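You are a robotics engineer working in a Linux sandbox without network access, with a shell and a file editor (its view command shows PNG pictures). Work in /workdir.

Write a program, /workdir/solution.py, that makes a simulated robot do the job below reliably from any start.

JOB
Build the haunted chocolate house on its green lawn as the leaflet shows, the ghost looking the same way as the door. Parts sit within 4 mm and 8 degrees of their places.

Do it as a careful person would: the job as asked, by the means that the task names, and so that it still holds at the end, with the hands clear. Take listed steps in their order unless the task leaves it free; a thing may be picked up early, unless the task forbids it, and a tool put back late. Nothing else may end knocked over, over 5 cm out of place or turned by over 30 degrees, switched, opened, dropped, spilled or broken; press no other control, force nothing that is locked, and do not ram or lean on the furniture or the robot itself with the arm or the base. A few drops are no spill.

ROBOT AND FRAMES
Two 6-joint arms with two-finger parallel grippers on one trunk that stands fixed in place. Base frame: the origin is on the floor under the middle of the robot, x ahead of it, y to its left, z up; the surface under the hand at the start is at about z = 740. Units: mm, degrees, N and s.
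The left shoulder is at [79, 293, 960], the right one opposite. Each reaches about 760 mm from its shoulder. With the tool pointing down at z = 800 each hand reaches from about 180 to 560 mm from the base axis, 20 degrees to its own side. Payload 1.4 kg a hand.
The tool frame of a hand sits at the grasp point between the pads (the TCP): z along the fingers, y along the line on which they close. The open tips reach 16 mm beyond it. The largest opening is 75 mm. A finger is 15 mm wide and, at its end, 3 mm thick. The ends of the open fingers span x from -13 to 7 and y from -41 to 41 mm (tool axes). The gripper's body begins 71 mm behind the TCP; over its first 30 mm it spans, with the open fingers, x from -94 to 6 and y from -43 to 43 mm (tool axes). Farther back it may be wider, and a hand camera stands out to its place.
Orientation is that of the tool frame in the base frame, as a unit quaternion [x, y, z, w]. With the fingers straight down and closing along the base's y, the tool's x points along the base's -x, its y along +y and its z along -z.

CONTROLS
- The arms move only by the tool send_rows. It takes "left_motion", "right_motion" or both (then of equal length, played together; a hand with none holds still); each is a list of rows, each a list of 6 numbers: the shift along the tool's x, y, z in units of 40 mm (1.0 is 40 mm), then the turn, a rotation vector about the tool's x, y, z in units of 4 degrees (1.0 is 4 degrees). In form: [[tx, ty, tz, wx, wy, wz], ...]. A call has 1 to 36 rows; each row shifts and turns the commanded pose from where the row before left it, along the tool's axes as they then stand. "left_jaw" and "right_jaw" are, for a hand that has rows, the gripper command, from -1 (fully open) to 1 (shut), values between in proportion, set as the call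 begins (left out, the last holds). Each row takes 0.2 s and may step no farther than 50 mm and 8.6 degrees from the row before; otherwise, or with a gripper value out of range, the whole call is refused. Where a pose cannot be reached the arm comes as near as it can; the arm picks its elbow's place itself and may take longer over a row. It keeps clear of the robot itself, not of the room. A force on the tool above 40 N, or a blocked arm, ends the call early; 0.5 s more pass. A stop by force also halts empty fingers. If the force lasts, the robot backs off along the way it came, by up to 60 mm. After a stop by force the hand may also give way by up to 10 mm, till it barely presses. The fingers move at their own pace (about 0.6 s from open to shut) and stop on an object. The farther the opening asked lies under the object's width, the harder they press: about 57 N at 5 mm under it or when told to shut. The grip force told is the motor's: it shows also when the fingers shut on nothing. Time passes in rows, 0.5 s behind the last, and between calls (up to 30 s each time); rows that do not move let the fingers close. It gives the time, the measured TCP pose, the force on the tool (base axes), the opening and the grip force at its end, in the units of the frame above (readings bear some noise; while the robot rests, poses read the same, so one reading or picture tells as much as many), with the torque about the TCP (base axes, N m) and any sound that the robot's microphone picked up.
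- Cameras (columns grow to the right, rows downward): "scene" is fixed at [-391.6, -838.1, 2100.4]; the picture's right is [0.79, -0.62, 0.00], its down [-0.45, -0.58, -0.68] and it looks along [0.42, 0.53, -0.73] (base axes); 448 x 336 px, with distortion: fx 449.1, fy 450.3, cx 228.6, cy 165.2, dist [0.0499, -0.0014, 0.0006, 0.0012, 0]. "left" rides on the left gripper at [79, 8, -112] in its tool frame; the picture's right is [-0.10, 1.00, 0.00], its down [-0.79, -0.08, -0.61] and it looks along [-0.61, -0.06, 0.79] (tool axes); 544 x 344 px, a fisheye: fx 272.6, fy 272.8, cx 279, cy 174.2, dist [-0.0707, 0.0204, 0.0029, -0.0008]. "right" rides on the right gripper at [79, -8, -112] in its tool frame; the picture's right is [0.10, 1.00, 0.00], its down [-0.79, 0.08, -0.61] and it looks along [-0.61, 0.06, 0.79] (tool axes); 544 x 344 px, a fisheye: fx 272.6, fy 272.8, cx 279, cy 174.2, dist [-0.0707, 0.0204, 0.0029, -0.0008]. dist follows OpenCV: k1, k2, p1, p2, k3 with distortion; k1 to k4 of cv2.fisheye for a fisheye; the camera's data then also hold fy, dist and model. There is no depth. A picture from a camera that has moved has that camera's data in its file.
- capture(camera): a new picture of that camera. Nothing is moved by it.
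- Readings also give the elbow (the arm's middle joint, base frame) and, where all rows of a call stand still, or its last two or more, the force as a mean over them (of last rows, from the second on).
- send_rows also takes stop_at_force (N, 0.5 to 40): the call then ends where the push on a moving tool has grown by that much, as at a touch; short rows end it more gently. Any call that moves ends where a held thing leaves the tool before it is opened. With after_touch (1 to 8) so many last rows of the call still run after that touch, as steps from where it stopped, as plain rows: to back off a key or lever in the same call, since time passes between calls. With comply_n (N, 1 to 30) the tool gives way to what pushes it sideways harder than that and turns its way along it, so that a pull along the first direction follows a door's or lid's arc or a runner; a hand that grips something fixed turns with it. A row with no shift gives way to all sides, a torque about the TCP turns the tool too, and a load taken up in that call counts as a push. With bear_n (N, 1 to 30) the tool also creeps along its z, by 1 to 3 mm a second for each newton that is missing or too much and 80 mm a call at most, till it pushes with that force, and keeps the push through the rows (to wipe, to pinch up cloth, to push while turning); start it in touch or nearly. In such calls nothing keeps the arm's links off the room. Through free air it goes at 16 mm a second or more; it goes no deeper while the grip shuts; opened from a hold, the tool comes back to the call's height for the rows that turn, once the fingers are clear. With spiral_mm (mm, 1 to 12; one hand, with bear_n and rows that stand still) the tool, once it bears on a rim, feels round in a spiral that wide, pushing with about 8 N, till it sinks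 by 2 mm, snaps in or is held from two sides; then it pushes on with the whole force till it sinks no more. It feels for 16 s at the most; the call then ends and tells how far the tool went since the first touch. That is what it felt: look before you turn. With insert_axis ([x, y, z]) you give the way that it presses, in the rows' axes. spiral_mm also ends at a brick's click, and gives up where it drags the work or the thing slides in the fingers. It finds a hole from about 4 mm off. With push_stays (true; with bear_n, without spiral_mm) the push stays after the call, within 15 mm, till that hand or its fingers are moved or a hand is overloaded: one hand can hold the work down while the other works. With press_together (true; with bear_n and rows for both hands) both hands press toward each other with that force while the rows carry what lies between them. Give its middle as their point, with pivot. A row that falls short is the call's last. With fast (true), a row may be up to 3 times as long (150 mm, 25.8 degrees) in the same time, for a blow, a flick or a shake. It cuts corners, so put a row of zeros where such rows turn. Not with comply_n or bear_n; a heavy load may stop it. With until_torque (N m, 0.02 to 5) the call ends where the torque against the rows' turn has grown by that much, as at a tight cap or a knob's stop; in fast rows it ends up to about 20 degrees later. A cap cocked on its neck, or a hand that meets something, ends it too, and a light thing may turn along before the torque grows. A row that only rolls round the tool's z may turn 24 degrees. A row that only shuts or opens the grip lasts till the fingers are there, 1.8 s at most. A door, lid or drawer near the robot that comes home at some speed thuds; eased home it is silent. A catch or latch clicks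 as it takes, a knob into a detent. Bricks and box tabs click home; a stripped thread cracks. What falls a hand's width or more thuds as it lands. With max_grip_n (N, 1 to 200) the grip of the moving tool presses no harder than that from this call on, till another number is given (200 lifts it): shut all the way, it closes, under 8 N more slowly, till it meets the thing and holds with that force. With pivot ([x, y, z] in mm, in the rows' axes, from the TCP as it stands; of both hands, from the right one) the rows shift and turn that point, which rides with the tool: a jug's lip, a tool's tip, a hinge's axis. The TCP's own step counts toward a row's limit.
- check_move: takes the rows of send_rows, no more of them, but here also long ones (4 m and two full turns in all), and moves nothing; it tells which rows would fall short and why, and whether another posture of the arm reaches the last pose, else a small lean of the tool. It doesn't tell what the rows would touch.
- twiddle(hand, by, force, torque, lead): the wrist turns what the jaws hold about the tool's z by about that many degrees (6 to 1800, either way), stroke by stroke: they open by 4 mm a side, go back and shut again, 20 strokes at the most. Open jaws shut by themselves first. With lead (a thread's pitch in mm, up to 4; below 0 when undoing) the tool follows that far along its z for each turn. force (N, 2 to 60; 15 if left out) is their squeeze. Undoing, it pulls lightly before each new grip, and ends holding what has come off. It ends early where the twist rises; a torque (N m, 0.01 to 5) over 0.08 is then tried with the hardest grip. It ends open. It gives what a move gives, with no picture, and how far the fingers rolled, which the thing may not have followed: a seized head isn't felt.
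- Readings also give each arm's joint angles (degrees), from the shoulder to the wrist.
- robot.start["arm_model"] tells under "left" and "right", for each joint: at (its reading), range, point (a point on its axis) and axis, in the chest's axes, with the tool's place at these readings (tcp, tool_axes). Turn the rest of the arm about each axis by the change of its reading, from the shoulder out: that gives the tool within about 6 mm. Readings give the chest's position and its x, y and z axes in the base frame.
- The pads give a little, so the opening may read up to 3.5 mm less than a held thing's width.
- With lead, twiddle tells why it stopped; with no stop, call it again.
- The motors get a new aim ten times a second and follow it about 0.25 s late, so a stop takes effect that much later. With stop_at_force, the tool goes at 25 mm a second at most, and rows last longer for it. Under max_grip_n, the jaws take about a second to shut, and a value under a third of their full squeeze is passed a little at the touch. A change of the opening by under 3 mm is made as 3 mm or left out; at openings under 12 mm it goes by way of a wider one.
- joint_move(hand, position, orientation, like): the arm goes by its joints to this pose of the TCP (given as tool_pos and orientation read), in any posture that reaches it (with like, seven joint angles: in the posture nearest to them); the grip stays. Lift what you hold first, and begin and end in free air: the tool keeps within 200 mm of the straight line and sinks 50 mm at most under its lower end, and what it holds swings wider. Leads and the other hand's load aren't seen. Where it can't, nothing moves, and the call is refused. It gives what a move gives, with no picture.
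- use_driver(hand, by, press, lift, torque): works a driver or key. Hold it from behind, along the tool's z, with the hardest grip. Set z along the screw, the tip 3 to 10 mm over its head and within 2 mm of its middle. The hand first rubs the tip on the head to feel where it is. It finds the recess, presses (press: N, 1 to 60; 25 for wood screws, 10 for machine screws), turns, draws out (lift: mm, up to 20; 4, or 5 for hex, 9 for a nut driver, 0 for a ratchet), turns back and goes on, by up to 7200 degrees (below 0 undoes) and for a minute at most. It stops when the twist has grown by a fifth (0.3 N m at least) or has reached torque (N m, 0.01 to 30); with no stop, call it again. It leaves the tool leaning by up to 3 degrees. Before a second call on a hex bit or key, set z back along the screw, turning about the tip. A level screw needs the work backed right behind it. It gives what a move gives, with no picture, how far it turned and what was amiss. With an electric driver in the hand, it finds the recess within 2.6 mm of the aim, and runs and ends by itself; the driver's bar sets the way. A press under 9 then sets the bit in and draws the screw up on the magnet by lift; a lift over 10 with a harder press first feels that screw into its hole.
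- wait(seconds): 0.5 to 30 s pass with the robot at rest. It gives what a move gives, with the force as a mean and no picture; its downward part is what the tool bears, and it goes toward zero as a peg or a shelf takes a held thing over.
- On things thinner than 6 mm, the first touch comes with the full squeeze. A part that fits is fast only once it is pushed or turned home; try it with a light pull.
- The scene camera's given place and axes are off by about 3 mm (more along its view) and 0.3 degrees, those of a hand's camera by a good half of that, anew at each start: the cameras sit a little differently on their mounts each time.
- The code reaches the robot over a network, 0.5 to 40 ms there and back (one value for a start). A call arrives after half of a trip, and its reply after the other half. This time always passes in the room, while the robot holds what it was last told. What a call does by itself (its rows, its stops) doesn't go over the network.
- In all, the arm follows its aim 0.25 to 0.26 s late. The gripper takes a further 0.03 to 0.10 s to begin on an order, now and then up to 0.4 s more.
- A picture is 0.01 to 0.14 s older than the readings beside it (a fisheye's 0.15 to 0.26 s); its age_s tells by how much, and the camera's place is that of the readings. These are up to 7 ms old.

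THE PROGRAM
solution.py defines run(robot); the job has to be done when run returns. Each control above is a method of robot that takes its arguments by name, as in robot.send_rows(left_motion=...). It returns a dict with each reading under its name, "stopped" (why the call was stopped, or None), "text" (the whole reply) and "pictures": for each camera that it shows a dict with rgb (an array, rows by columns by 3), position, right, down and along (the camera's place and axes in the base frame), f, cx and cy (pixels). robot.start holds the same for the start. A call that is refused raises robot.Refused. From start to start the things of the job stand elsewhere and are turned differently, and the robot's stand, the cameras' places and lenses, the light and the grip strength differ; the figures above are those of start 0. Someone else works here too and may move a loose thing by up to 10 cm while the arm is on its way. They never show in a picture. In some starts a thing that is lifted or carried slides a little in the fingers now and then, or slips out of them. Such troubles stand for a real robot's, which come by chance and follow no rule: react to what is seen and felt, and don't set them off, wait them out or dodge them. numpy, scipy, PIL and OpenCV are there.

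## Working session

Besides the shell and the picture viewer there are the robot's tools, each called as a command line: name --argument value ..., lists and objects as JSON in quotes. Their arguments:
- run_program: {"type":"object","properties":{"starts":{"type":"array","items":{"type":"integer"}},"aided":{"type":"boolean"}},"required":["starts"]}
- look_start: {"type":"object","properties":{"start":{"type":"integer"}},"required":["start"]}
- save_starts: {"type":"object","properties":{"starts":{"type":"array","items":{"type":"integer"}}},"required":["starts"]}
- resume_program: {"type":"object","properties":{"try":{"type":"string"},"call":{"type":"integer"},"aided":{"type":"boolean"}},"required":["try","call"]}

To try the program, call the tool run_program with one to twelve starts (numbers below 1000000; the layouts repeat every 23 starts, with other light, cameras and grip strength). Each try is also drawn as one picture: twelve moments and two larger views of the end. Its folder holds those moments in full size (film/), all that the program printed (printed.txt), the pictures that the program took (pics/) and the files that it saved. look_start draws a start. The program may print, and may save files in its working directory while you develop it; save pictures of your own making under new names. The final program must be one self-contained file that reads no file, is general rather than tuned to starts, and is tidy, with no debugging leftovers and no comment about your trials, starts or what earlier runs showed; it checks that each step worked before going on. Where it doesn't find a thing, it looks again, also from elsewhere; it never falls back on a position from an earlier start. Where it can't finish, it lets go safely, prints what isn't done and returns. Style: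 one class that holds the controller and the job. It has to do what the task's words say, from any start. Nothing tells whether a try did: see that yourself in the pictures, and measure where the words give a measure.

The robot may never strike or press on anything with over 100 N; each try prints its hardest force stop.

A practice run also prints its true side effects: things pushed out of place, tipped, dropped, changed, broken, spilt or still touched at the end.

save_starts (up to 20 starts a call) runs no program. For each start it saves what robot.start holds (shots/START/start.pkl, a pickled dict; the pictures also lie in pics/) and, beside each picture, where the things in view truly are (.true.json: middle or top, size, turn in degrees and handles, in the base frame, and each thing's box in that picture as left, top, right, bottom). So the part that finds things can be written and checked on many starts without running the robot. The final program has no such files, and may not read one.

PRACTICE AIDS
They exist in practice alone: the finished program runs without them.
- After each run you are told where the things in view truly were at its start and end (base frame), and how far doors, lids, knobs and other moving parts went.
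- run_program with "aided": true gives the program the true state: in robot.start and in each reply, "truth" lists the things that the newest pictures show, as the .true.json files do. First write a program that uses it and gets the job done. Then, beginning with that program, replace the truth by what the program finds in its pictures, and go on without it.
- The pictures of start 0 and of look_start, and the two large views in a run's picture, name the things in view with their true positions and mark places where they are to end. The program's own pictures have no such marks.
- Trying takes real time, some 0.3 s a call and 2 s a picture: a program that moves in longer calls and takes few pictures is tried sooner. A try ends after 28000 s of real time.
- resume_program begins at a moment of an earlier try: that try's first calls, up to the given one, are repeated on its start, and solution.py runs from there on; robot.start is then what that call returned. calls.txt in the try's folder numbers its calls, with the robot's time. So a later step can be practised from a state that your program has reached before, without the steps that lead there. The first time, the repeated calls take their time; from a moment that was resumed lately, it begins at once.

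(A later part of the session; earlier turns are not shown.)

```bash
cd /workdir; cat src/p1.py
```

```text
"""Builds the haunted chocolate house on its lawn.

The hand cameras match outlines of the parts' models to their pictures. One Kalman filter
keeps the places of all things together with the errors of both arms, so that a held part
and its hole are known relative to each other. Units: mm, degrees, N.
"""
import functools
import itertools
from types import SimpleNamespace as Record

import cv2
import numpy as np
from scipy import ndimage
from scipy.interpolate import BPoly
from scipy.spatial import ConvexHull
from scipy.spatial.transform import Rotation

# ---------------------------------------------------------------- poses

X, Y, Z = range(3)
TABLE, OPEN = 740.0, 75.0
DOWN = np.diag([-1.0, 1.0, -1.0, 1.0])


def turn(axis, degrees):
    angle = np.radians(degrees)
    pose = np.tile(np.eye(4), np.shape(angle) + (1, 1))
    i, j = (axis + 1) % 3, (axis + 2) % 3
    pose[..., i, i] = pose[..., j, j] = np.cos(angle)
    pose[..., j, i] = np.sin(angle)
    pose[..., i, j] = -np.sin(angle)
    return pose


def shift(x=0.0, y=0.0, z=0.0):
    pose = np.eye(4)
    pose[:3, 3] = x, y, z
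    return pose


def as_pose(step):
    """The pose made by a shift and a rotation vector (six numbers)."""
    pose = shift(*step[:3])
    pose[:3, :3] = Rotation.from_rotvec(step[3:], degrees=True).as_matrix()
    return pose


def as_step(pose):
    return np.r_[pose[:3, 3], Rotation.from_matrix(pose[:3, :3]).as_rotvec(degrees=True)]


def between(start, end):
    """The end pose in the start pose's frame."""
    return np.linalg.inv(start) @ end


def apply(pose, points):
    return points @ np.swapaxes(pose[..., :3, :3], -1, -2) + pose[..., None, :3, 3]


def adjoint(pose):
    """Carries a small step from a pose's own frame into the frame that it is given in."""
    matrix = np.zeros((6, 6))
    matrix[:3, :3] = matrix[3:, 3:] = pose[:3, :3]
    matrix[:3, 3:] = np.radians(np.cross(pose[:3, 3], pose[:3, :3].T).T)
    return matrix


def length(vectors):
    return np.linalg.norm(vectors, axis=-1)


def unit(vectors):
    return vectors / (length(vectors)[..., None] + 1e-12)


# ---------------------------------------------------------------- arms

SIDE = {'left': 1.0, 'right': -1.0}
OTHER = {'left': 'right', 'right': 'left'}
LOWER = np.array([-148.0, -88.0, 24.0, -88.0, 2.0, -118.0])
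UPPER = np.array([173.0, 118.0, 175.0, 88.0, 178.0, 118.0])
JOINT_AXES = (Z, Y, Y, Y, X, Z)
UPPER_ARM, FOREARM, WRIST = 264.0, (245.0, 60.0), 74.0
WRIST_TO_TOOL = shift(-44.0, 0.0, -166.3) @ DOWN
CAMERA_PLACE = np.array([79.0, 7.7, -112.4])


def joint_signs(hand):
    return np.array([-SIDE[hand], 1, 1, 1, SIDE[hand], SIDE[hand]])


def arm_frames(hand, joints):
    """The frames of the six joints and of the tool."""
    angles = (np.asarray(joints) - [0, 0, 90, 90, 90, 0]) * joint_signs(hand)
    links = (shift(60, 300 * SIDE[hand], 960), shift(20), shift(z=UPPER_ARM),
             shift(FOREARM[0], 0, FOREARM[1]), shift(z=-WRIST), np.eye(4))
    frames = [np.eye(4)]
    for k, (link, axis) in enumerate(zip(links, JOINT_AXES)):
        frames.append(frames[-1] @ link @ turn(axis, angles[..., k]))
    return frames[1:] + [frames[-1] @ WRIST_TO_TOOL]


def arm_joints(hand, tool):
    """The joint angles for tool poses, elbow up; NaN beyond reach."""
    side = SIDE[hand]
    wrist = tool @ np.linalg.inv(WRIST_TO_TOOL)
    x, y, z = np.moveaxis(wrist[..., :3, 3] - [60, 300 * side, 960], -1, 0)
    heading = np.degrees(np.arctan2(y, x))
    local = turn(Z, -heading) @ wrist
    swing = np.degrees(np.arcsin(np.clip(-local[..., 1, 2], -1, 1)))
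    pitch = np.arctan2(local[..., 0, 2], local[..., 2, 2])
    roll = np.degrees(np.arctan2(local[..., 1, 0], local[..., 1, 1]))
    out, up = np.hypot(x, y) - 20 + WRIST * np.sin(pitch), z + WRIST * np.cos(pitch)
    a, b, c = UPPER_ARM, np.hypot(*FOREARM), np.hypot(out, up)
    with np.errstate(invalid='ignore'):
        shoulder = np.degrees(np.arctan2(out, up) - np.arccos((a * a + c * c - b * b) / (2 * a * c)))
        elbow = np.degrees(np.arccos((c * c - a * a - b * b) / (2 * a * b)) + np.arctan2(*FOREARM[::-1]))
    return np.stack([-side * heading, shoulder, elbow, np.degrees(pitch) - shoulder - elbow + 180,
                     90 + side * swing, side * roll], -1)


def joint_room(joints):
    """Degrees left to the nearest joint limit; negative beyond reach.

    A stretched arm bends its wrist less far, and the wrist has to stay in front of the shoulder's upright axis.
    """
    upper, fore, hand = np.moveaxis(np.radians(np.cumsum(joints[..., 1:4], -1)), -1, 0)
    out = 20 + UPPER_ARM * np.sin(upper) + FOREARM[0] * np.sin(fore) - FOREARM[1] * np.cos(fore) + WRIST * np.sin(hand)
    room = np.minimum(74 + 0.21 * joints[..., 2] - joints[..., 3], (out - 40) / 4)
    return np.nan_to_num(np.minimum(np.minimum(joints - LOWER, UPPER - joints).min(-1), room), nan=-99.0)


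# ---------------------------------------------------------------- pictures

# A shade is a brightness, red over green and blue over green, as logarithms less the table's.
# Each colour runs from its shade in the dark to its shade in the light, with a spread about that line.
COLOURS = {
    'table': ((-0.70, 0.04, -0.03), (0.08, -0.01, 0.01), (0.12, 0.025, 0.04)),
    'wood': ((-1.05, 0.14, -0.15), (-0.15, 0.05, 0.04), (0.15, 0.03, 0.06)),
    'green': ((-1.25, -0.70, -0.20), (-0.40, -0.60, 0.02), (0.17, 0.075, 0.06)),
    'moss': ((-1.90, -0.65, -0.25), (-1.20, -0.72, -0.20), (0.25, 0.14, 0.14)),
    'hole': ((-1.65, -0.62, -0.16), (-0.55, -0.16, 0.27), (0.42, 0.10, 0.09)),
    'grey': ((-1.40, 0.05, -0.04), (-0.10, -0.21, 0.33), (0.36, 0.045, 0.055)),
    'brown': ((-1.90, 0.30, -0.25), (-0.70, 0.06, 0.20), (0.22, 0.07, 0.13)),
    'yellow': ((-1.60, 0.18, -1.00), (-0.55, 0.06, -1.05), (0.20, 0.06, 0.24)),
    'orange': ((-1.30, 0.56, -1.05), (-0.18, 0.36, -0.22), (0.18, 0.05, 0.15)),
    'purple': ((-0.92, 0.23, 0.88), (-0.22, 0.02, 0.70), (0.20, 0.06, 0.16)),
    'cream': ((-0.55, -0.01, 0.03), (0.32, -0.14, 0.23), (0.14, 0.025, 0.035)),
    'paper': ((-0.15, -0.15, 0.27), (0.35, -0.17, 0.30), (0.12, 0.025, 0.035)),
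    'black': ((-1.70, -0.08, 0.18), (-0.85, -0.16, 0.31), (0.20, 0.045, 0.08)),
}
COLOUR = {name: index for index, name in enumerate(COLOURS)}
DARK, LIGHT, BLUR = np.array(list(COLOURS.values()), np.float32).transpose(1, 0, 2)
COLOUR_VOLUME = BLUR.prod(1) * (1 + length((LIGHT - DARK) / BLUR) / 2.5)
TO_SHADES = np.array([[1 / 3, 1, 0], [1 / 3, -1, -1], [1 / 3, 0, 1]], np.float32)
# What the lawn's green light, or the hand's shadow, may add to a shade.
TINTS = np.array([(0, 0, 0), (0, -0.22, -0.03), (0, -0.44, -0.06), (-0.55, 0, 0)], np.float32)
CONTRAST = np.array([0.25, 0.07, 0.10], np.float32)


def shades(rgb):
    return np.log(rgb + 6.0) @ TO_SHADES


def likeness(shade, colour):
    """From 1 for a colour's own shades down to 0 far from them."""
    offset, run = (shade - DARK[colour]) / BLUR[colour], (LIGHT[colour] - DARK[colour]) / BLUR[colour]
    share = (np.einsum('...k,...k', offset, run) / (run * run).sum(-1)).clip(0, 1)
    offset = offset - share[..., None] * run
    return 1 / (1 + np.einsum('...k,...k', offset, offset) / 12)


def bend(lens, angle):
    k, square = lens['dist'], angle * angle
    return 1 + square * (k[0] + square * (k[1] + square * (k[2] + square * k[3])))


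def to_pixels(lens, points):
    radius = np.hypot(points[..., 0], points[..., 1]) + 1e-9
    angle = np.minimum(np.arctan2(radius, points[..., 2]), 1.6)
    scale = (angle * bend(lens, angle) / radius)[..., None]
    return points[..., :2] * scale * (lens['f'], lens['fy']) + (lens['cx'], lens['cy'])


def to_rays(lens, pixels):
    flat = (pixels - (lens['cx'], lens['cy'])) / (lens['f'], lens['fy'])
    angle = radius = length(flat)
    for _ in range(4):
        angle = radius / bend(lens, angle)
    return np.concatenate([unit(flat) * np.sin(angle)[..., None], np.cos(angle)[..., None]], -1)


def sample(image, pixels):
    """An image's values at a table of pixels."""
    return np.concatenate([cv2.remap(image, rows, None, cv2.INTER_LINEAR, borderMode=cv2.BORDER_REPLICATE)
                           for rows in np.array_split(pixels.astype(np.float32), len(pixels) // 30000 + 1)])


# ---------------------------------------------------------------- models of the things

def box(xs, ys, zs):
    return np.array(list(itertools.product(xs, ys, zs)), float)


def plate(outline, front=-4.0, back=4.0, x=0.0):
    """An upright plate from the right half of its outline (x, z)."""
    return np.array([(x + side * u, y, z) for u, z in outline for side in (-1, 1) for y in (front, back)], float)


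def lathe(profile, x=0.0, y=0.0, sides=20):
    """A round body from its profile (radius, z)."""
    angles = np.arange(sides) * 2 * np.pi / sides
    grow = 1 + (np.pi / sides) ** 2 / 3
    return np.array([(x + r * grow * np.cos(a), y + r * grow * np.sin(a), z) for r, z in profile for a in angles])


def arc(radius, z, angles=(0, 22.5, 45, 67.5, 90), height=None):
    return [(radius * np.cos(a), z + (height or radius) * np.sin(a)) for a in np.radians(angles)]


def model(*bodies, marks=()):
    """Joins convex bodies and flat marks on them, each given as (corners, colour)."""
    planes, firsts, edges, faces, owners = [], [], [], [], []
    pieces = list(bodies) + list(marks)
    for index, (corners, _) in enumerate(pieces):
        hull = ConvexHull(corners)
        own, face = np.unique(np.round(hull.equations, 5), axis=0, return_inverse=True)
        face = face.ravel() + len(planes)
        firsts.append(len(planes))
        planes.extend(own)
        for i, k in itertools.product(range(len(face)), range(3)):
            if face[i] < face[hull.neighbors[i, k]]:
                edges.append(corners[np.delete(hull.simplices[i], k)])
                faces.append((face[i], face[hull.neighbors[i, k]]))
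                owners.append(index)
    corners = np.vstack([corners for corners, _ in bodies])
    middle = (corners.min(0) + corners.max(0)) / 2
    planes, edges, faces = np.array(planes), np.array(edges), np.array(faces)
    across = length(np.abs(edges[:, 1] - edges[:, 0]) - [0, 8, 0]) < 0.01
    centred = np.c_[planes[:, :3], planes @ np.r_[middle, 1]].astype(np.float32)
    return Record(walls=np.split(centred, firsts[1:])[:len(bodies)], half=(corners.max(0) - middle).astype(np.float32),
                  planes=planes, firsts=firsts, edges=edges, faces=faces, owners=np.array(owners),
                  sharp=across & (planes[faces, :3].prod(1).sum(1) < 0.85), thin=np.ptp(corners, axis=0).argmin(),
                  colours=np.array([COLOUR[colour] for _, colour in pieces]), bodies=len(bodies), pieces=pieces,
                  corners=corners, middle=middle, radius=length(corners - middle).max())


def slot(x, y, size_x, size_y, top):
    return box((x - size_x / 2, x + size_x / 2), (y - size_y / 2, y + size_y / 2), (top - 0.1, top + 0.02)), 'hole'


def socket(x, y, radius):
    return lathe([(radius, 15.9), (radius, 16.02)], x, y), 'hole'


def window(x, sill, top):
    return plate([(9.2, sill)] + arc(9.2, top - 9), -4.9, 4.9, x), 'yellow'


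def gripper_bodies(gap, grow=0.0):
    """The gripper's body and its fingers in the tool frame, the two tips last, grown on their outer sides."""
    sections = ((-68, -95, 10, 24), (-49, -95, 9, 19), (-38, -62, 9, 14), (-15, -36, 8, 6), (16 + grow, -8, 7, 3))
    bodies = [box((-95, 6 + 4 * grow), (-43 - grow, 43 + grow), (-106, -70 + 3 * grow))]
    for pair, side in itertools.product(zip(sections, sections[1:]), (-1, 1)):
        bodies.append(np.vstack([box((back, front + grow), side * (gap / 2 + np.array([0, thick + grow])), [z])
                                 for z, back, front, thick in pair]))
    return bodies


def dark(bodies):
    return model(*[(body, 'black') for body in bodies])


@functools.lru_cache(maxsize=None)
def gripper(gap):
    return dark(gripper_bodies(gap, 2.0))


def tab(half_width, colour='brown'):
    return plate([(half_width, 0), (half_width, 10)]), colour


def peg(radius, colour, height=10.0):
    return lathe([(radius, 0), (radius, height)]), colour


def roof_slope(side):
    outline = [(0, 58.7), (0, 65.5), (68, 3.7), (64.6, 0)]
    return np.array([(side * x, y, z) for x, z in outline for y in (-56, 56)], float), 'purple'


def at_tower_windows(points):
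    return np.abs(points[:, 2:] - (51, 91)).min(1) < 10


GABLE = (plate([(55, 9.5), (55, 68), (0, 118)]), 'brown'), tab(40)
MODELS = {
    'lawn': model(
        (box((-140, 140), (-100, 100), (0, 6)), 'grey'), (box((-125, 125), (-85, 85), (6, 15.98)), 'moss'),
        marks=[(box((-125, 125), (-85, 85), (15.9, 16)), 'green'),
               slot(-25, 63, 81, 9, 16), slot(-25, -19, 81, 9, 16), slot(-76, 22, 9, 53, 16), slot(26, 22, 9, 53, 16),
               slot(-96, -60, 27, 9, 16), slot(-54, -60, 27, 9, 16),
               socket(88, -48, 14.5), socket(28, -56, 11.5), socket(80, 32, 20.5)]),
    'block': model((box((-65, 65), (-115, 115), (0, 18)), 'wood')),
    'leaflet': model((np.vstack([plate([(210, 0)], -96.5, -94), plate([(210, 265)], 94, 96.5)]), 'paper')),
    'side wall': model((plate([(36, 9.5), (36, 64)]), 'brown'), tab(26),
                       marks=[window(-16, 25, 52), window(16, 25, 52)]),
    'moon gable': model(*GABLE, marks=[(plate(arc(20, 64, range(-90, 91, 18)), -4.6, 4.6), 'cream')]),
    'door gable': model(*GABLE, marks=[window(-35.5, 31, 56), window(35.5, 31, 56), window(0, 69, 92),
                                       (plate([(14, 11)] + arc(14, 38), -6.6, -4), 'orange')]),
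    'tombstone': model((plate([(15, 9.5)] + arc(15, 29)), 'grey'), tab(13, 'grey')),
    'roof': model(roof_slope(-1), roof_slope(1), (box((-9.6, 9.6), (-9.6, 9.6), (59, 91.8)), 'brown')),
    'tower': model((lathe([(19.9, 0), (19.9, 118)]), 'brown')),
    'spire': model((lathe([(22.8, 9), (22.8, 19), (1.6, 64.5)]), 'purple'), peg(13.5, 'purple', 9)),
    'ghost': model((lathe([(16.8, 9.5), (15, 20)]), 'cream'),
                   (lathe([(15, 20)] + arc(13.6, 43, height=15)), 'cream'), peg(14, 'cream')),
    'pumpkin': model((lathe([(12.5, 10), (17.4, 14), (19.6, 20), (19.6, 26), (16.6, 33.8), (9.5, 38.5)]), 'orange'),
                     peg(10.8, 'orange'), (lathe([(2.9, 38), (2.7, 45.6)], sides=8), 'green')),
    'fingertips': dark([tip - [0.7, 0, 1.5] for tip in gripper_bodies(OPEN)[-2:]]),
}


@functools.lru_cache(maxsize=None)
def surface(kind, count=200):
    """Points spread over a thing's surface, densely on the pumpkin's stem, with their outward normals and colours."""
    shape, hulls = MODELS[kind], [ConvexHull(corners) for corners, _ in MODELS[kind].pieces[:MODELS[kind].bodies]]
    triangles = np.vstack([hull.points[hull.simplices] for hull in hulls])
    colours = np.repeat(shape.colours[:shape.bodies], [len(hull.simplices) for hull in hulls])
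    areas = length(np.cross(triangles[:, 1] - triangles[:, 0], triangles[:, 2] - triangles[:, 0]))
    areas = np.cumsum(areas * np.where(colours == COLOUR['green'], 8, 1))
    chosen = np.searchsorted(areas, (np.arange(count) + 0.5) / count * areas[-1])
    points = (np.random.default_rng(0).dirichlet((1, 1, 1), count)[..., None] * triangles[chosen]).sum(1)
    normals = np.vstack([hull.equations[:, :3] for hull in hulls])[chosen]
    covers = np.maximum.reduceat((points + 0.3 * normals) @ shape.planes[:, :3].T + shape.planes[:, 3], shape.firsts, 1) < 0
    colours = np.where(covers.any(1), shape.colours[covers.argmax(1)], colours[chosen])
    colours[(kind == 'tower') & at_tower_windows(points)] = COLOUR['yellow']
    bare = ~covers[:, :shape.bodies].any(1)
    return points[bare].astype(np.float32), normals[bare].astype(np.float32), colours[bare]


def first_hits(shape, pose, rays):
    """How far rays from the origin run till they meet a model at a pose, and the piece that they meet."""
    depth, piece = np.full(len(rays), np.inf), np.zeros(len(rays), int)
    middle = apply(pose, shape.middle)[0]
    near = np.flatnonzero(length(middle - np.maximum(rays @ middle, 0)[:, None] * rays) < shape.radius + 1)
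    if len(near):
        normals = shape.planes[:, :3] @ pose[:3, :3].T
        rate = rays[near] @ normals.T + 1e-12
        reach = (normals @ pose[:3, 3] - shape.planes[:, 3]) / rate
        enter = np.maximum.reduceat(np.where(rate < 0, reach, 0.0), shape.firsts, axis=1)
        leave = np.minimum.reduceat(np.where(rate > 0, reach, np.inf), shape.firsts, axis=1)
        enter[enter >= leave] = np.inf
        depth[near], piece[near] = enter.min(1), enter.argmin(1)
    return depth, piece


def contour(shape, pose, lens, spacing=4.0):
    """Points on the outlines of a model's pieces and on a plate's corners, with their pixels and outward normals."""
    eye = np.linalg.inv(pose)[:, 3]
    sight = unit(eye[:3] - shape.edges.mean(1))
    slant = (shape.planes[shape.faces, :3] * sight[:, None]).sum(-1)
    crease = shape.sharp & (slant > 0.08).all(1)
    glancing = ((np.abs(shape.planes[shape.faces, Y]) > 0.999) & (slant > 0.01) & (slant < 0.14)).any(1)
    glancing |= (shape.owners >= shape.bodies) & (np.abs(sight[:, shape.thin]) < 0.25)
    shown = np.flatnonzero(((slant.prod(1) < 0) | crease) & ~glancing)
    ends = to_pixels(lens, apply(pose, shape.edges[shown]))
    counts = np.minimum(length(ends[:, 1] - ends[:, 0]) / spacing * np.where(shape.sharp[shown], 2, 1), 60)
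    counts = np.diff(np.floor(np.r_[0.5, 0.5 + np.cumsum(counts)])).astype(int)
    edge = np.repeat(shown, counts)
    share = (np.arange(len(edge)) - np.repeat(np.cumsum(counts) - counts, counts) + 0.5) / np.repeat(counts, counts)
    share = np.where(shape.sharp[edge], 0.12 + 0.76 * share, share)
    along = shape.edges[edge, 1] - shape.edges[edge, 0]
    points = shape.edges[edge, 0] + share[:, None] * along
    outward = unit(shape.planes[shape.faces[edge], :3].sum(1))
    pixels, ahead, outside = to_pixels(lens, apply(pose, np.stack([points, points + 0.05 * unit(along),
                                                                   points + 0.05 * outward])))
    normals = unit(ahead - pixels)[:, ::-1] * [1, -1]
    normals *= np.where(((outside - pixels) * normals).sum(1) < 0, -1, 1)[:, None]
    return points, pixels, normals, shape.owners[edge], crease[edge]


def pixel_rates(lens, pose, points):
    """How the points' pixels move with a small step of their frame: points by 2 by 6."""
    moved = np.stack([pose @ as_pose(step) for step in 0.02 * np.eye(6)])
    return (to_pixels(lens, apply(moved, points)) - to_pixels(lens, apply(pose, points))).transpose(1, 2, 0) / 0.02


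def find_edges(view, pixels, normals, inner, outer, reach):
    """Searches along the normals for the step from the inner to the outer colour (-1: any other).

    Returns how far out it lies and how well it shows, from 0 to 1.
    """
    offsets = np.arange(-reach - 2, reach + 2.1, 0.5)
    line = pixels[:, None] + offsets[:, None] * normals[:, None]
    across = (normals[:, ::-1] * [1, -1])[:, None]
    rgb = sum(sample(view.rgb, line + side * across) for side in (-1, 0, 1)) / 3
    shade = shades(rgb) - view.table
    inside, outside = shade[:, :-8], shade[:, 8:]
    step = (shade[:, 2:-6] - shade[:, 6:-2]) / CONTRAST
    fits_inside, fits_outside = (np.max([likeness(side - tint, colour[:, None]) for tint in TINTS], 0)
                                 for side, colour in ((inside, inner), (outside, outer)))
    fits_outside = np.where(outer[:, None] >= 0, fits_outside ** 2, 1 - 0.8 * likeness(outside, inner[:, None]) ** 3)
    strength = np.maximum((step * unit((inside - outside) / CONTRAST)).sum(-1), 0)
    peak = np.zeros(strength.shape, bool)
    peak[:, 1:-1] = (strength[:, 1:-1] >= strength[:, :-2]) & (strength[:, 1:-1] > strength[:, 2:])
    quality = peak * fits_inside ** 2 * fits_outside * strength ** 2 / (strength ** 2 + 1.0)
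    best = (quality * np.exp(-0.4 * (offsets[4:-4] / reach) ** 2)).argmax(1)
    rows = np.arange(len(best))
    window = rgb[rows[:, None], best[:, None] + np.arange(9)]
    direction = (step[rows, best] / CONTRAST) @ TO_SHADES.T / (window.mean(1) + 6)
    slope = np.maximum(-np.diff((window * direction[:, None]).sum(-1)), 0) ** 2 + 1e-12
    return offsets[best + 4] + slope @ np.arange(-1.75, 2, 0.5) / slope.sum(1), quality[rows, best]


# ---------------------------------------------------------------- clearances

def skin(corners, spacing):
    """Points all over a convex body, on its edges first."""
    shape = dark([corners])
    points = [np.linspace(a, b, int(2 * length(b - a) / spacing) + 2) for a, b in shape.edges]
    for a, b, c in corners[ConvexHull(corners).simplices]:
        count = int(2 * max(length(b - a), length(c - a)) / spacing) + 1
        points.append(a + np.array([(i, j) for i in range(count) for j in range(count - i)]) @ [b - a, c - a] / count)
    points = np.vstack(points)
    return np.vstack([corners, points[np.unique(points // spacing, axis=0, return_index=True)[1]]])


def hand_balls():
    """Balls that cover the shut hand: middle, radius, and which way each goes as the fingers open."""
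    balls = [(-44, 0, z, 30, 0) for z in (-120, -150, -180)] + [(x, 0, -126, 12, 0) for x in (0, 20, 40, 60)]
    balls += [(*corner, 11, 0) for corner in box((77, 93), (-13, 13), (-130, -115))]
    for index, body in enumerate(gripper_bodies(0.0)):
        side = np.sign(body[:, 1].mean()) if index else 0
        balls += [(*point, 0, side) for point in skin(body, 7 if body[:, 2].max() > 0 else 12)]
    return np.array(balls)


HAND = hand_balls()
HAND_BACK = HAND[HAND[:, 3] > 0]
SKINS = {kind: np.vstack([skin(corners, 10) for corners, _ in shape.pieces[:shape.bodies]])
         for kind, shape in MODELS.items() if kind != 'leaflet'}
# The robot's slab, its mast and the feet of its arms.
ROBOT_TRUNK = dark([box((-80, 165), (-440, 440), (795, 868)), box((-80, -12), (-35, 35), (868, 1400)),
                    *(lathe([(52, 868), (52, 1020)], 60, y, 8) for y in (-300, 300))])
LEAFLET_SPACE = dark([np.vstack([plate([(250, 0)], -100, 130), plate([(250, 270)], 92, 130)])])
UNSEEN_SPACE = dark([box((150, 900), (-700, 800), (TABLE, 875))])
# From the table's near edge: the drop before it, and the back corners, which hold other people's things.
DROP = dark([box((-400, 0), (-700, 800), (TABLE - 200, TABLE + 200))])
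BACK_CORNERS = dark([box((495, 800), (-800, -385), (TABLE, 835)), box((500, 800), (560, 900), (TABLE, 905))])
# The upper arm, the forearm, the wrist and the back of the hand, by the numbers of their frames.
LINKS = {1: dark([box((-50, 50), (-55, 55), (-40, 300))]), 2: dark([box((-45, 290), (-50, 50), (-45, 105))]),
         3: dark([box((-45, 80), (-45, 45), (-120, 40))]),
         6: dark([box((-78, -10), (-34, 34), (-215, -100)), box((-10, 105), (-26, 26), (-145, -105))])}
GRIPPER_BODY = dark(gripper_bodies(0.0)[:1])
UNSEEN_LEAFLET = dark([box((640, 1000), (-700, 800), (TABLE, 1010))])
WORK_AREA = (150, 800), (-470, 640)
FAR, NO_LOAD = 70.0, np.zeros((0, 3))


def distances(obstacles, points):
    """How far points lie from the nearest obstacle (a model with its pose), up to FAR."""
    columns = np.ascontiguousarray(points.reshape(-1, 3).T, np.float32)
    nearest = np.full(columns.shape[1], FAR, np.float32)
    low, high = columns.min(1), columns.max(1)
    for shape, pose in obstacles:
        middle = apply(pose, shape.middle)[0]
        if length(middle - middle.clip(low, high)) < shape.radius + FAR:
            local = pose[:3, :3].T.astype(np.float32) @ (columns - middle[:, None].astype(np.float32))
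            near = np.flatnonzero((np.abs(local) < shape.half[:, None] + FAR).all(0))
            local = local[:, near]
            for planes in shape.walls:
                nearest[near] = np.minimum(nearest[near], (planes[:, :3] @ local + planes[:, 3:]).max(0))
    return nearest.reshape(points.shape[:-1])


def grown(obstacles, margin):
    """Obstacles that count as so much larger on all sides."""
    return [(Record(**dict(vars(shape), walls=[planes - np.float32([0, 0, 0, margin]) for planes in shape.walls])), pose)
            for shape, pose in obstacles]


def hand_room(tools, gap, obstacles, load=NO_LOAD, floor=True):
    """The room that the table and the obstacles leave about a hand and its load at each of these poses."""
    points = apply(tools, np.vstack([HAND[:, :3] + HAND[:, 4:] * [0, gap / 2, 0], load]))
    room = np.minimum(distances(obstacles, points), points[..., 2] - TABLE * floor)
    return (room - np.r_[HAND[:, 3], np.zeros(len(load))]).min(-1)


def rim(shape):
    """Points about 15 mm apart round a model's foot."""
    x, y, _ = shape.corners.max(0)
    corners = np.array([(x, y, 0), (-x, y, 0), (-x, -y, 0), (x, -y, 0), (x, y, 0)])
    return np.vstack([np.linspace(a, b, int(length(b - a) / 15) + 2)[1:] for a, b in zip(corners, corners[1:])])
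```

```bash
cd /workdir; sed -n 1,340p src/p2.py
```

```text
# ---------------------------------------------------------------- the job

RACK = (('tombstone', -28, -96), ('tombstone', 28, -96), ('side wall', 0, -48), ('side wall', 0, 0),
        ('door gable', 0, 48), ('moon gable', 0, 96))
LOOSE = ('roof', 'tower', 'spire', 'ghost', 'pumpkin')
TRAYS = ('lawn', 'block')
ROUND = ('tower', 'spire', 'ghost', 'pumpkin')
LEAFLET_AREA = (620, 960), (-200, 480)
SURVEY = ((560, -330, -20), (330, -330, 20), (330, -60, 30), (580, -60, 20),
          (580, 170, -20), (330, 170, -30), (380, 430, 40), (580, 420, -10))

# The leaflet's steps: each part with its place (x, y, z, heading) on the lawn; the spire's is on the tower.
STEPS = (('side wall', (-76, 22, 6, 90)), ('side wall', (26, 22, 6, 90)), ('moon gable', (-25, 63, 6, 0)),
         ('door gable', (-25, -19, 6, 0)), ('roof', (-25, 22, 66, 0)), ('tower', (80, 32, 6, 0)),
         ('spire', (0, 0, 109, 0)), ('tombstone', (-54, -60, 6, 0)), ('tombstone', (-96, -60, 6, 0)),
         ('pumpkin', (28, -56, 6, 0)), ('ghost', (88, -48, 6, 0)))

# What has to come off again before a part can be put right.
COVERS = {'side wall': 'roof', 'moon gable': 'roof', 'door gable': 'roof', 'tower': 'spire'}

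# Half the width and the depth of each tab or peg.
FOOT = {'side wall': (26, 10), 'moon gable': (40, 10), 'door gable': (40, 10), 'tombstone': (13, 10),
        'tower': (20, 10), 'spire': (13.5, 9), 'ghost': (14, 10), 'pumpkin': (11, 10)}

# Grasps: the grasp point, the hand's headings, the width between the pads, the most that they may open beyond it
# and a cost. A tray is pinched by the web between two of its holes.
FACES, EDGES, ALL_ROUND = (0, 180), (90, 270), range(0, 360, 15)
GRASPS = {
    'side wall': [((0, 0, 54), FACES, 8, 24, 0), ((-14, 0, 54), FACES, 8, 24, 0.6), ((14, 0, 54), FACES, 8, 24, 0.6),
                  ((0, 0, 54), EDGES, 72, 3, 4)],
    'moon gable': [((0, 0, 88), FACES, 8, 24, 0)],
    'door gable': [((0, 0, 88), FACES, 8, 24, 0)],
    'tombstone': [((0, 0, 38), FACES, 8, 24, 0), ((0, 0, 47), FACES, 8, 24, 0.7),
                  ((0, 0, 36), EDGES, 30, 24, 0.2)],
    'roof': [((0, 0, 81), EDGES, 19, 24, 0), ((0, 0, 87), FACES, 19, 24, 0.5),
             ((0, 0, 86), (45, 225), 26.5, 24, 1.5), ((0, 0, 86), (135, 315), 26.5, 24, 1.5)],
    'tower': [((0, 0, 100), ALL_ROUND, 40, 24, 0)],
    'spire': [((0, 0, 22), ALL_ROUND, 46, 24, 0)],
    'ghost': [((0, 0, 33), ALL_ROUND, 31, 24, 0)],
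    'pumpkin': [((0, 0, 31), ALL_ROUND, 39.5, 24, 0)],
    'block': [((0, -24, 18), FACES, 39, 5, 0)],
    'lawn': [((46, 32, 16), EDGES, 31, 5, 0.3), ((-54, -39.5, 16), FACES, 32, 5, 0.6),
             ((84.3, -11.6, 16), (5.7, 185.7), 49, 17, 0)],
}
LEANS = range(-72, 73, 8)

# Pinches for a part that has fallen over: the point, the line along which the fingers close and the width there.
GABLE_PINCHES = [((side * x, 0, z), line, width) for side in (-1, 1) for x, z, line, width in
                 ((55.2, 38.9, (0.14 * side, 0, 0.99), 61.3), (42, 24, (0, 1, 0), 8), (38, 66, (0, 1, 0), 8))]
PINCHES = {
    'side wall': [((0, 0, 32), (0, 0, 1), 64), ((-14, 0, 32), (0, 0, 1), 64), ((14, 0, 32), (0, 0, 1), 64),
                  *(((x, 0, z), (0, 1, 0), 8) for x in (-24, 24) for z in (22, 52))],
    'moon gable': GABLE_PINCHES, 'door gable': GABLE_PINCHES,
    'tombstone': [((0, 0, 15), (1, 0, 0), 30), ((0, 0, 24), (1, 0, 0), 30), ((0, 0, 9), (0, 1, 0), 8)],
    'roof': [((side * x, y, z), (0.67 * side, 0, 0.74), 5) for side in (-1, 1)
             for x, y, z in ((55.5, 0, 11.7), (37, -42, 28.5), (37, 42, 28.5))],
    'tower': [((0, 0, 55), (1, 0, 0), 40), ((0, 0, 35), (1, 0, 0), 40)],
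    'spire': [((0, 0, 13), (1, 0, 0), 46)],
    'ghost': [((0, 0, 15), (1, 0, 0), 33), ((0, 0, 26), (1, 0, 0), 30)],
    'pumpkin': [((0, 0, 22), (1, 0, 0), 39.5), ((0, 0, 23), (0.9, 0, 0.44), 38.5), ((0, 0, 23), (0.9, 0, -0.44), 38.5)],
}
# Poses in which a hand may offer a thing to the other one.
MEETINGS = np.tile(np.eye(4), (5000, 1, 1))
MEETINGS[:, :3, :3] = Rotation.random(len(MEETINGS), random_state=0).as_matrix()
MEETINGS[:, :3, 3] = np.random.default_rng(0).uniform((300, -220, 850), (520, 220, 1020), (len(MEETINGS), 3))
WITHDRAWAL = np.array([shift(z=-z) for z in (0, 10, 22, 38, 58, 85)])
GRIP, DRAG_GRIP = 30.0, 45.0
HOPELESS, HANDING_ON, DRAG_COST = 40.0, 3.0, 2.5
RISE, DIP, WEB_DEPTH, FREE_AIR, ARMS_APART = 14.0, 5.0, 7.5, 16.0, 14.0
DIP_STEPS = np.c_[np.sin(np.arange(1, 13) * np.pi / 3) * np.linspace(1.2, 2.4, 12), np.linspace(2.5, -4, 12)]
WIGGLE = np.array([(0, 2, 0, 0, 0, 1), (-2, 0, 0, 0, -1, 0), (0, -2, 0, 0, 0, -1), (2, 0, 0, 0, 1, 0), (0, 1, 0, 0, 0, -1),
                   (-1, 0, 0, 0, 1, 0), (0, -1, 0, 0, 0, 1), (1, 0, 0, 0, -1, 0), (0, 0, 0, 0, 0, 0)])
ATTEMPTS = 24
WAY_STEPS = np.array([0, 7, 15, 25, 36, 50, 65, 82, 100, 125])
AROUND = turn(Z, np.arange(0, 360, 30))[:, :3, 0]
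BEARINGS = box((-1, 0, 1), (-1, 1), (-1, 0.3, 2))
# How far the shoulder lifts at the start and at the end of a way, and how steeply.
ARCHES = [(0, 0, 1)] + [(*lifts, steepness) for steepness in (1, 3) for lifts in
                        ((10, 10), (22, 10), (10, 22), (22, 22), (36, 22), (22, 36), (36, 36), (55, 55))]
READY, PARKED = np.array([[0.0, 5.0, 85.0, 65.0, 90.0, 0.0], [-55.0, -15.0, 115.0, 80.0, 90.0, 0.0]])
# The shifts (x, y, heading) that a tray may be dragged by, and the cost of a step to a neighbouring one.
MOVES = np.stack(np.mgrid[-280:81:20, -240:241:20, -180:181:10], -1)
MOVE_COST = length(np.stack(np.mgrid[-1:2, -1:2, -1:2], -1) * [0.12, 0.12, 0.15])
ROW = np.array([40, 40, 40, 4, 4, 4])

FACE = np.array([(-5.5, -13, 43), (5.5, -13, 43), (0, -14.7, 33)])
FACINGS = np.arange(-180, 180, 2.0)
DRIFT = np.array([1.3, 1.3, 1.8, 0.25, 0.25, 0.22])
JOLT = np.array([4, 4, 4, 1, 1, 1])
# Errors that all of a thing's outline shares: in its pose, in the width of its edges (pixels) and in its size.
OUTLINE_ERROR = np.array([0.12, 0.12, 0.12, 0.1, 0.1, 0.1, 0.3, 0.008])


def spread(*deviations):
    return np.diag(np.square(deviations, dtype=float))


def foot_ends(kind, tool):
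    """The two ends of a tab or peg, either of which may go into the hole first, and the lean that lowers it by DIP."""
    half = FOOT[kind][0]
    heading = np.degrees(np.arctan2(-tool[0, 1], tool[1, 1])) if kind in ROUND else 0
    return turn(Z, heading + np.array([0, 180])) @ shift(half), np.degrees(np.arcsin(min(DIP / (2 * half), 0.2)))


def on_table(pose):
    """The nearest pose that stands upright on the table."""
    return shift(*pose[:2, 3], TABLE) @ turn(Z, np.degrees(np.arctan2(pose[1, 0], pose[0, 0])))


def table_grid(area, stride):
    return np.stack(np.meshgrid(np.arange(*area[0], stride), np.arange(*area[1], stride), TABLE), -1).reshape(-1, 3)


def distinct(thing, scored, apart, count):
    """The best of some scored poses of a thing that differ from each other by this distance."""
    ends = thing.shape.middle + thing.shape.radius * np.array([(0, 0, 1), (0, 0, -1), (thing.kind not in ROUND, 0, 0)])
    chosen = []
    for score, pose in sorted(scored, key=lambda entry: -entry[0]):
        if all(length(apply(pose, ends) - apply(other, ends)).max() > apart for _, other in chosen):
            chosen.append((score, pose))
            if len(chosen) == count:
                break
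    return chosen


def list_grasps(kind):
    """All grasps of a thing, with the tool's pose in its frame. On a tray the fingertips reach into its holes."""
    grasps, tip = [], skin(gripper_bodies(0.0)[-1], 2.0)
    tools = turn(Y, LEANS) @ DOWN
    for tool, points in zip(tools, apply(tools, tip)) if kind in TRAYS else ():
        sunk = points[points[:, 2] < points[:, 2].min() + WEB_DEPTH]
        tool[:3, 3] = -(sunk[:, 0].min() + sunk[:, 0].max()) / 2, 0, -sunk[:, 2].max()
    for point, headings, width, spare, cost in GRASPS.get(kind, ()):
        for heading, (lean, tool) in itertools.product(headings, zip(LEANS, tools)):
            grasps.append(Record(point=point, pose=shift(*point) @ turn(Z, heading) @ tool, width=width, spare=spare,
                                 cost=cost + (lean / 35) ** 2 + 9 * (kind in TRAYS and lean > 0), failures=0,
                                 pinch=False, sink=0))
    return grasps


class Builder:
    """Finds the parts, moves the arms and builds the house."""

    def __init__(self, robot):
        self.robot = robot
        self.reply = robot.start
        self.frames = []
        self.covariance = np.zeros((0, 0))
        self.arms = {hand: self.add_arm(hand) for hand in SIDE}
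        self.watcher, self.resting, self.edge = None, True, 340.0
        self.things = []
        self.lawn, self.block, self.leaflet, self.tips = map(self.add_thing, (*TRAYS, 'leaflet', 'fingertips'))
        for kind, x, y in RACK:
            self.add_thing(kind, self.block, shift(x, y, 8), spread(0.4, 0.4, 0.1, 0.4, 0.1, 0.3))
        for kind in LOOSE:
            self.add_thing(kind)
        self.parts, self.block_home = [], None
        for kind, spot in STEPS:
            part = next(thing for thing in self.things if thing.kind == kind and thing.spot is None)
            part.base, part.spot = self.parts[-1] if kind == 'spire' else self.lawn, spot
            self.parts.append(part)

    # ------------------------------------------------------------ what is known: a tree of uncertain frames

    def add_frame(self, parent, pose, covariance, **more):
        size = len(self.covariance)
        frame = Record(parent=parent, pose=pose, span=slice(size, size + 6), arm=None)
        vars(frame).update(more)
        self.covariance = np.pad(self.covariance, (0, 6))
        self.covariance[frame.span, frame.span] = covariance
        self.frames.append(frame)
        return frame

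    def add_arm(self, hand):
        """An arm with its errors. At the start they leave the tool's place as it is read."""
        tool = self.read_tool(hand)
        arm = Record(hand=hand, command=tool, joints=arm_joints(hand, tool), offsets=np.zeros(6), held=None, grasp=None,
                     gap=self.reply[hand + '_finger_gap'], table=np.array([5.0, 0.26, -0.45], np.float32), parked=False)
        arm.mount = between(tool, self.camera_pose(self.reply['pictures'][hand]))
        arm.mount[:3, 3] = CAMERA_PLACE * [1, SIDE[hand], 1]
        arm.base = self.add_frame(None, np.eye(4), spread(3.5, 3.5, 3, 0.3, 0.7, 0.3))
        arm.chain = self.add_frame(arm.base, np.eye(4), spread(0.6, 1, 0.6, 3.2, 1.8, 1.8), arm=arm)
        arm.flange = self.add_frame(arm.chain, shift(1, 0, -3), spread(2.5, 2.5, 3.5, 0.4, 0.4, 0.4))
        arm.tool = self.add_frame(arm.flange, np.eye(4), spread(*DRIFT))
        arm.camera = self.add_frame(arm.tool, arm.mount, spread(1.4, 1.4, 1.8, 0.17, 0.17, 0.17))
        pose, rates = self.relative(None, arm.chain)
        change, first = np.eye(len(self.covariance)), arm.base.span.start
        change[first:first + 3, first + 3:] = -pose[:3, :3] @ rates[:3, first + 3:]
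        self.covariance = change @ self.covariance @ change.T
        return arm

    def add_thing(self, kind, parent=None, pose=None, covariance=0.0):
        thing = self.add_frame(parent, pose, covariance, kind=kind, number=len(self.things), shape=MODELS[kind],
                               support=0.0, shown=0, missed=False, dropped=None, origin=None, attempts=0, face=np.zeros(len(FACINGS)),
                               grasps=list_grasps(kind), base=None, spot=None)
        self.things.append(thing)
        return thing

    def read_tool(self, hand):
        pose = shift(*self.reply[hand + '_tool_pos'])
        pose[:3, :3] = Rotation.from_quat(self.reply[hand + '_orientation']).as_matrix()
        return pose

    @staticmethod
    def camera_pose(picture):
        pose = shift(*picture['position'])
        pose[:3, :3] = Rotation.from_matrix(np.array([picture[k] for k in ('right', 'down', 'along')]).T).as_matrix()
        return pose

    def locate(self, frame):
        """A frame's pose in the room, and the small step in the room's axes that each error gives it."""
        if frame is None:
            return np.eye(4), np.zeros((6, len(self.covariance)))
        pose, rates = self.locate(frame.parent)
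        if frame.arm:
            arm = frame.arm
            *joints, pose = pose @ np.array(arm_frames(arm.hand, arm.joints + arm.offsets))
            rates[:, frame.span] = np.transpose([adjoint(joint)[:, 3 + axis] for joint, axis in zip(joints, JOINT_AXES)])
            rates[:, frame.span] *= joint_signs(arm.hand)
        else:
            pose = pose @ frame.pose
            rates[:, frame.span] = adjoint(pose)
        return pose, rates

    def place(self, frame):
        if frame is None:
            return np.eye(4)
        own = arm_frames(frame.arm.hand, frame.arm.joints + frame.arm.offsets)[-1] if frame.arm else frame.pose
        return self.place(frame.parent) @ own

    def relative(self, base, frame):
        """A frame's pose in another, and the small step in its own axes that each error gives it."""
        (base_pose, base_rates), (pose, rates) = self.locate(base), self.locate(frame)
        return between(base_pose, pose), adjoint(np.linalg.inv(pose)) @ (rates - base_rates)

    def known(self, frame):
        return frame is None or (frame.pose is not None and self.known(frame.parent))

    def family(self, thing):
        return [thing] + [member for child in self.things if child.parent is thing for member in self.family(child)]

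    def correct(self, errors):
        for frame in self.frames:
            if frame.arm:
                frame.arm.offsets = frame.arm.offsets + errors[frame.span]
            elif frame.pose is not None and errors[frame.span].any():
                frame.pose = frame.pose @ as_pose(errors[frame.span])

    def remember(self):
        return ([(frame.parent, frame.pose) for frame in self.frames], [arm.offsets for arm in self.arms.values()],
                self.covariance.copy())

    def restore(self, memory):
        for frame, (parent, pose) in zip(self.frames, memory[0]):
            frame.parent, frame.pose = parent, pose
        for arm, offsets in zip(self.arms.values(), memory[1]):
            arm.offsets = offsets
        self.covariance = memory[2].copy()

    def loosen(self, frame, covariance):
        self.covariance[frame.span, frame.span] += covariance

    def renew(self, frame, kept, covariance):
        """Keeps a part of a frame's error, given as a matrix, and adds a new one."""
        self.covariance[frame.span] = kept @ self.covariance[frame.span]
        self.covariance[:, frame.span] = self.covariance[:, frame.span] @ kept.T
        self.loosen(frame, covariance)

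    def reset(self, frame, parent, pose, covariance):
        frame.parent, frame.pose = parent, pose
        self.renew(frame, np.zeros((6, 6)), covariance)

    def hand_over(self, thing, parent):
        """Makes a thing move with another frame from now on."""
        thing.pose, rates = self.relative(parent, thing)
        thing.parent = parent
        change = np.eye(len(self.covariance))
        change[thing.span] = rates
        self.covariance = change @ self.covariance @ change.T

    def follow(self, arm, joints):
        """Takes new joint readings. The part of the arm's error that holds for one posture fades as the arm moves."""
        moved = length(joints - arm.joints)
        kept = np.exp(-moved / 60) * (0.7 + 0.3 * np.exp(-moved))
        arm.joints = joints
        arm.tool.pose = as_pose(kept * as_step(arm.tool.pose))
        self.renew(arm.tool, kept * np.eye(6), spread(*DRIFT) * (1 - kept ** 2))

    def take_readings(self, reply):
        self.reply = reply
        for arm in self.arms.values():
            arm.gap = reply[arm.hand + '_finger_gap']
            self.follow(arm, arm_joints(arm.hand, self.read_tool(arm.hand)))

    def body(self, arm, joints):
        """An arm in a posture, as models with their poses."""
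        frames = arm.base.pose @ np.array(arm_frames(arm.hand, joints + arm.offsets))
        frames[-1] = self.tool_at(arm, joints)
        return [(shape, frames[k]) for k, shape in LINKS.items()] + [(gripper(round(arm.gap)), frames[-1])]

    # ------------------------------------------------------------ seeing

    def make_view(self, arm, picture):
        """A picture with the odds of each colour, and the parts of the robot that may hide something in it."""
        other, camera = self.arms[OTHER[arm.hand]], self.place(arm.camera)
        screens = [(gripper(round(arm.gap)), self.place(arm.tool)), (ROBOT_TRUNK, np.eye(4)), *self.body(other, other.joints)]
        rgb = picture['rgb'].astype(np.float32)
        view = Record(arm=arm, joints=arm.joints, lens=picture, rgb=rgb,
                      screens=[(shape, between(camera, pose)) for shape, pose in screens])
        shade = shades(cv2.GaussianBlur(rgb, (0, 0), 0.8))
        view.table = self.table_shade(view, shade)
        shade -= view.table
        odds = np.stack([likeness(shade, colour) ** 7 / COLOUR_VOLUME[colour] for colour in COLOUR.values()])
        view.odds = odds / (odds.sum(0) + 2.0)
        return view

    def table_shade(self, view, shade):
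        """The commonest light wooden shade where the table should show; it gives the picture's exposure and cast."""
        height, width = shade.shape[:2]
        pixels = np.stack(np.meshgrid(np.arange(4, width, 8), np.arange(4, height, 8)), -1).reshape(-1, 2)
        rays, camera = to_rays(view.lens, pixels), self.place(view.arm.camera)
        heading = rays @ camera[:3, :3].T
        spots = camera[:3, 3] + heading * ((TABLE - camera[2, 3]) / np.minimum(heading[:, 2], -0.01))[:, None]
        values = shade[pixels[:, 1], pixels[:, 0]]
        bare = ((np.abs(spots[:, 0] - 450) < 250) & (np.abs(spots[:, 1]) < 650) & (rays[:, 2] > 0.55)
                & np.isinf(self.cast(view, rays)[0]) & (values[:, 1] > 0.05) & (values[:, 2] < -0.25) & (values[:, 0] > 4.3))
        if bare.sum() >= 20:
            values = values[bare]
            alike = length((values[:, None, 1:] - values[:, 1:]) / (0.03, 0.05)) < 1
            values = values[alike[alike.sum(1).argmax()]]
            view.arm.table = np.r_[np.percentile(values[:, 0], 70), values[:, 1:].mean(0)].astype(np.float32)
        return view.arm.table

    def cast(self, view, rays):
        """The depth, the colour and the number of the thing that each ray meets first (-1: none, or the robot)."""
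        camera = self.place(view.arm.camera)
        depth = np.min([first_hits(shape, pose, rays)[0] for shape, pose in view.screens], 0)
        colour, owner = np.where(np.isinf(depth), -1, COLOUR['black']), np.full(len(rays), -1)
```

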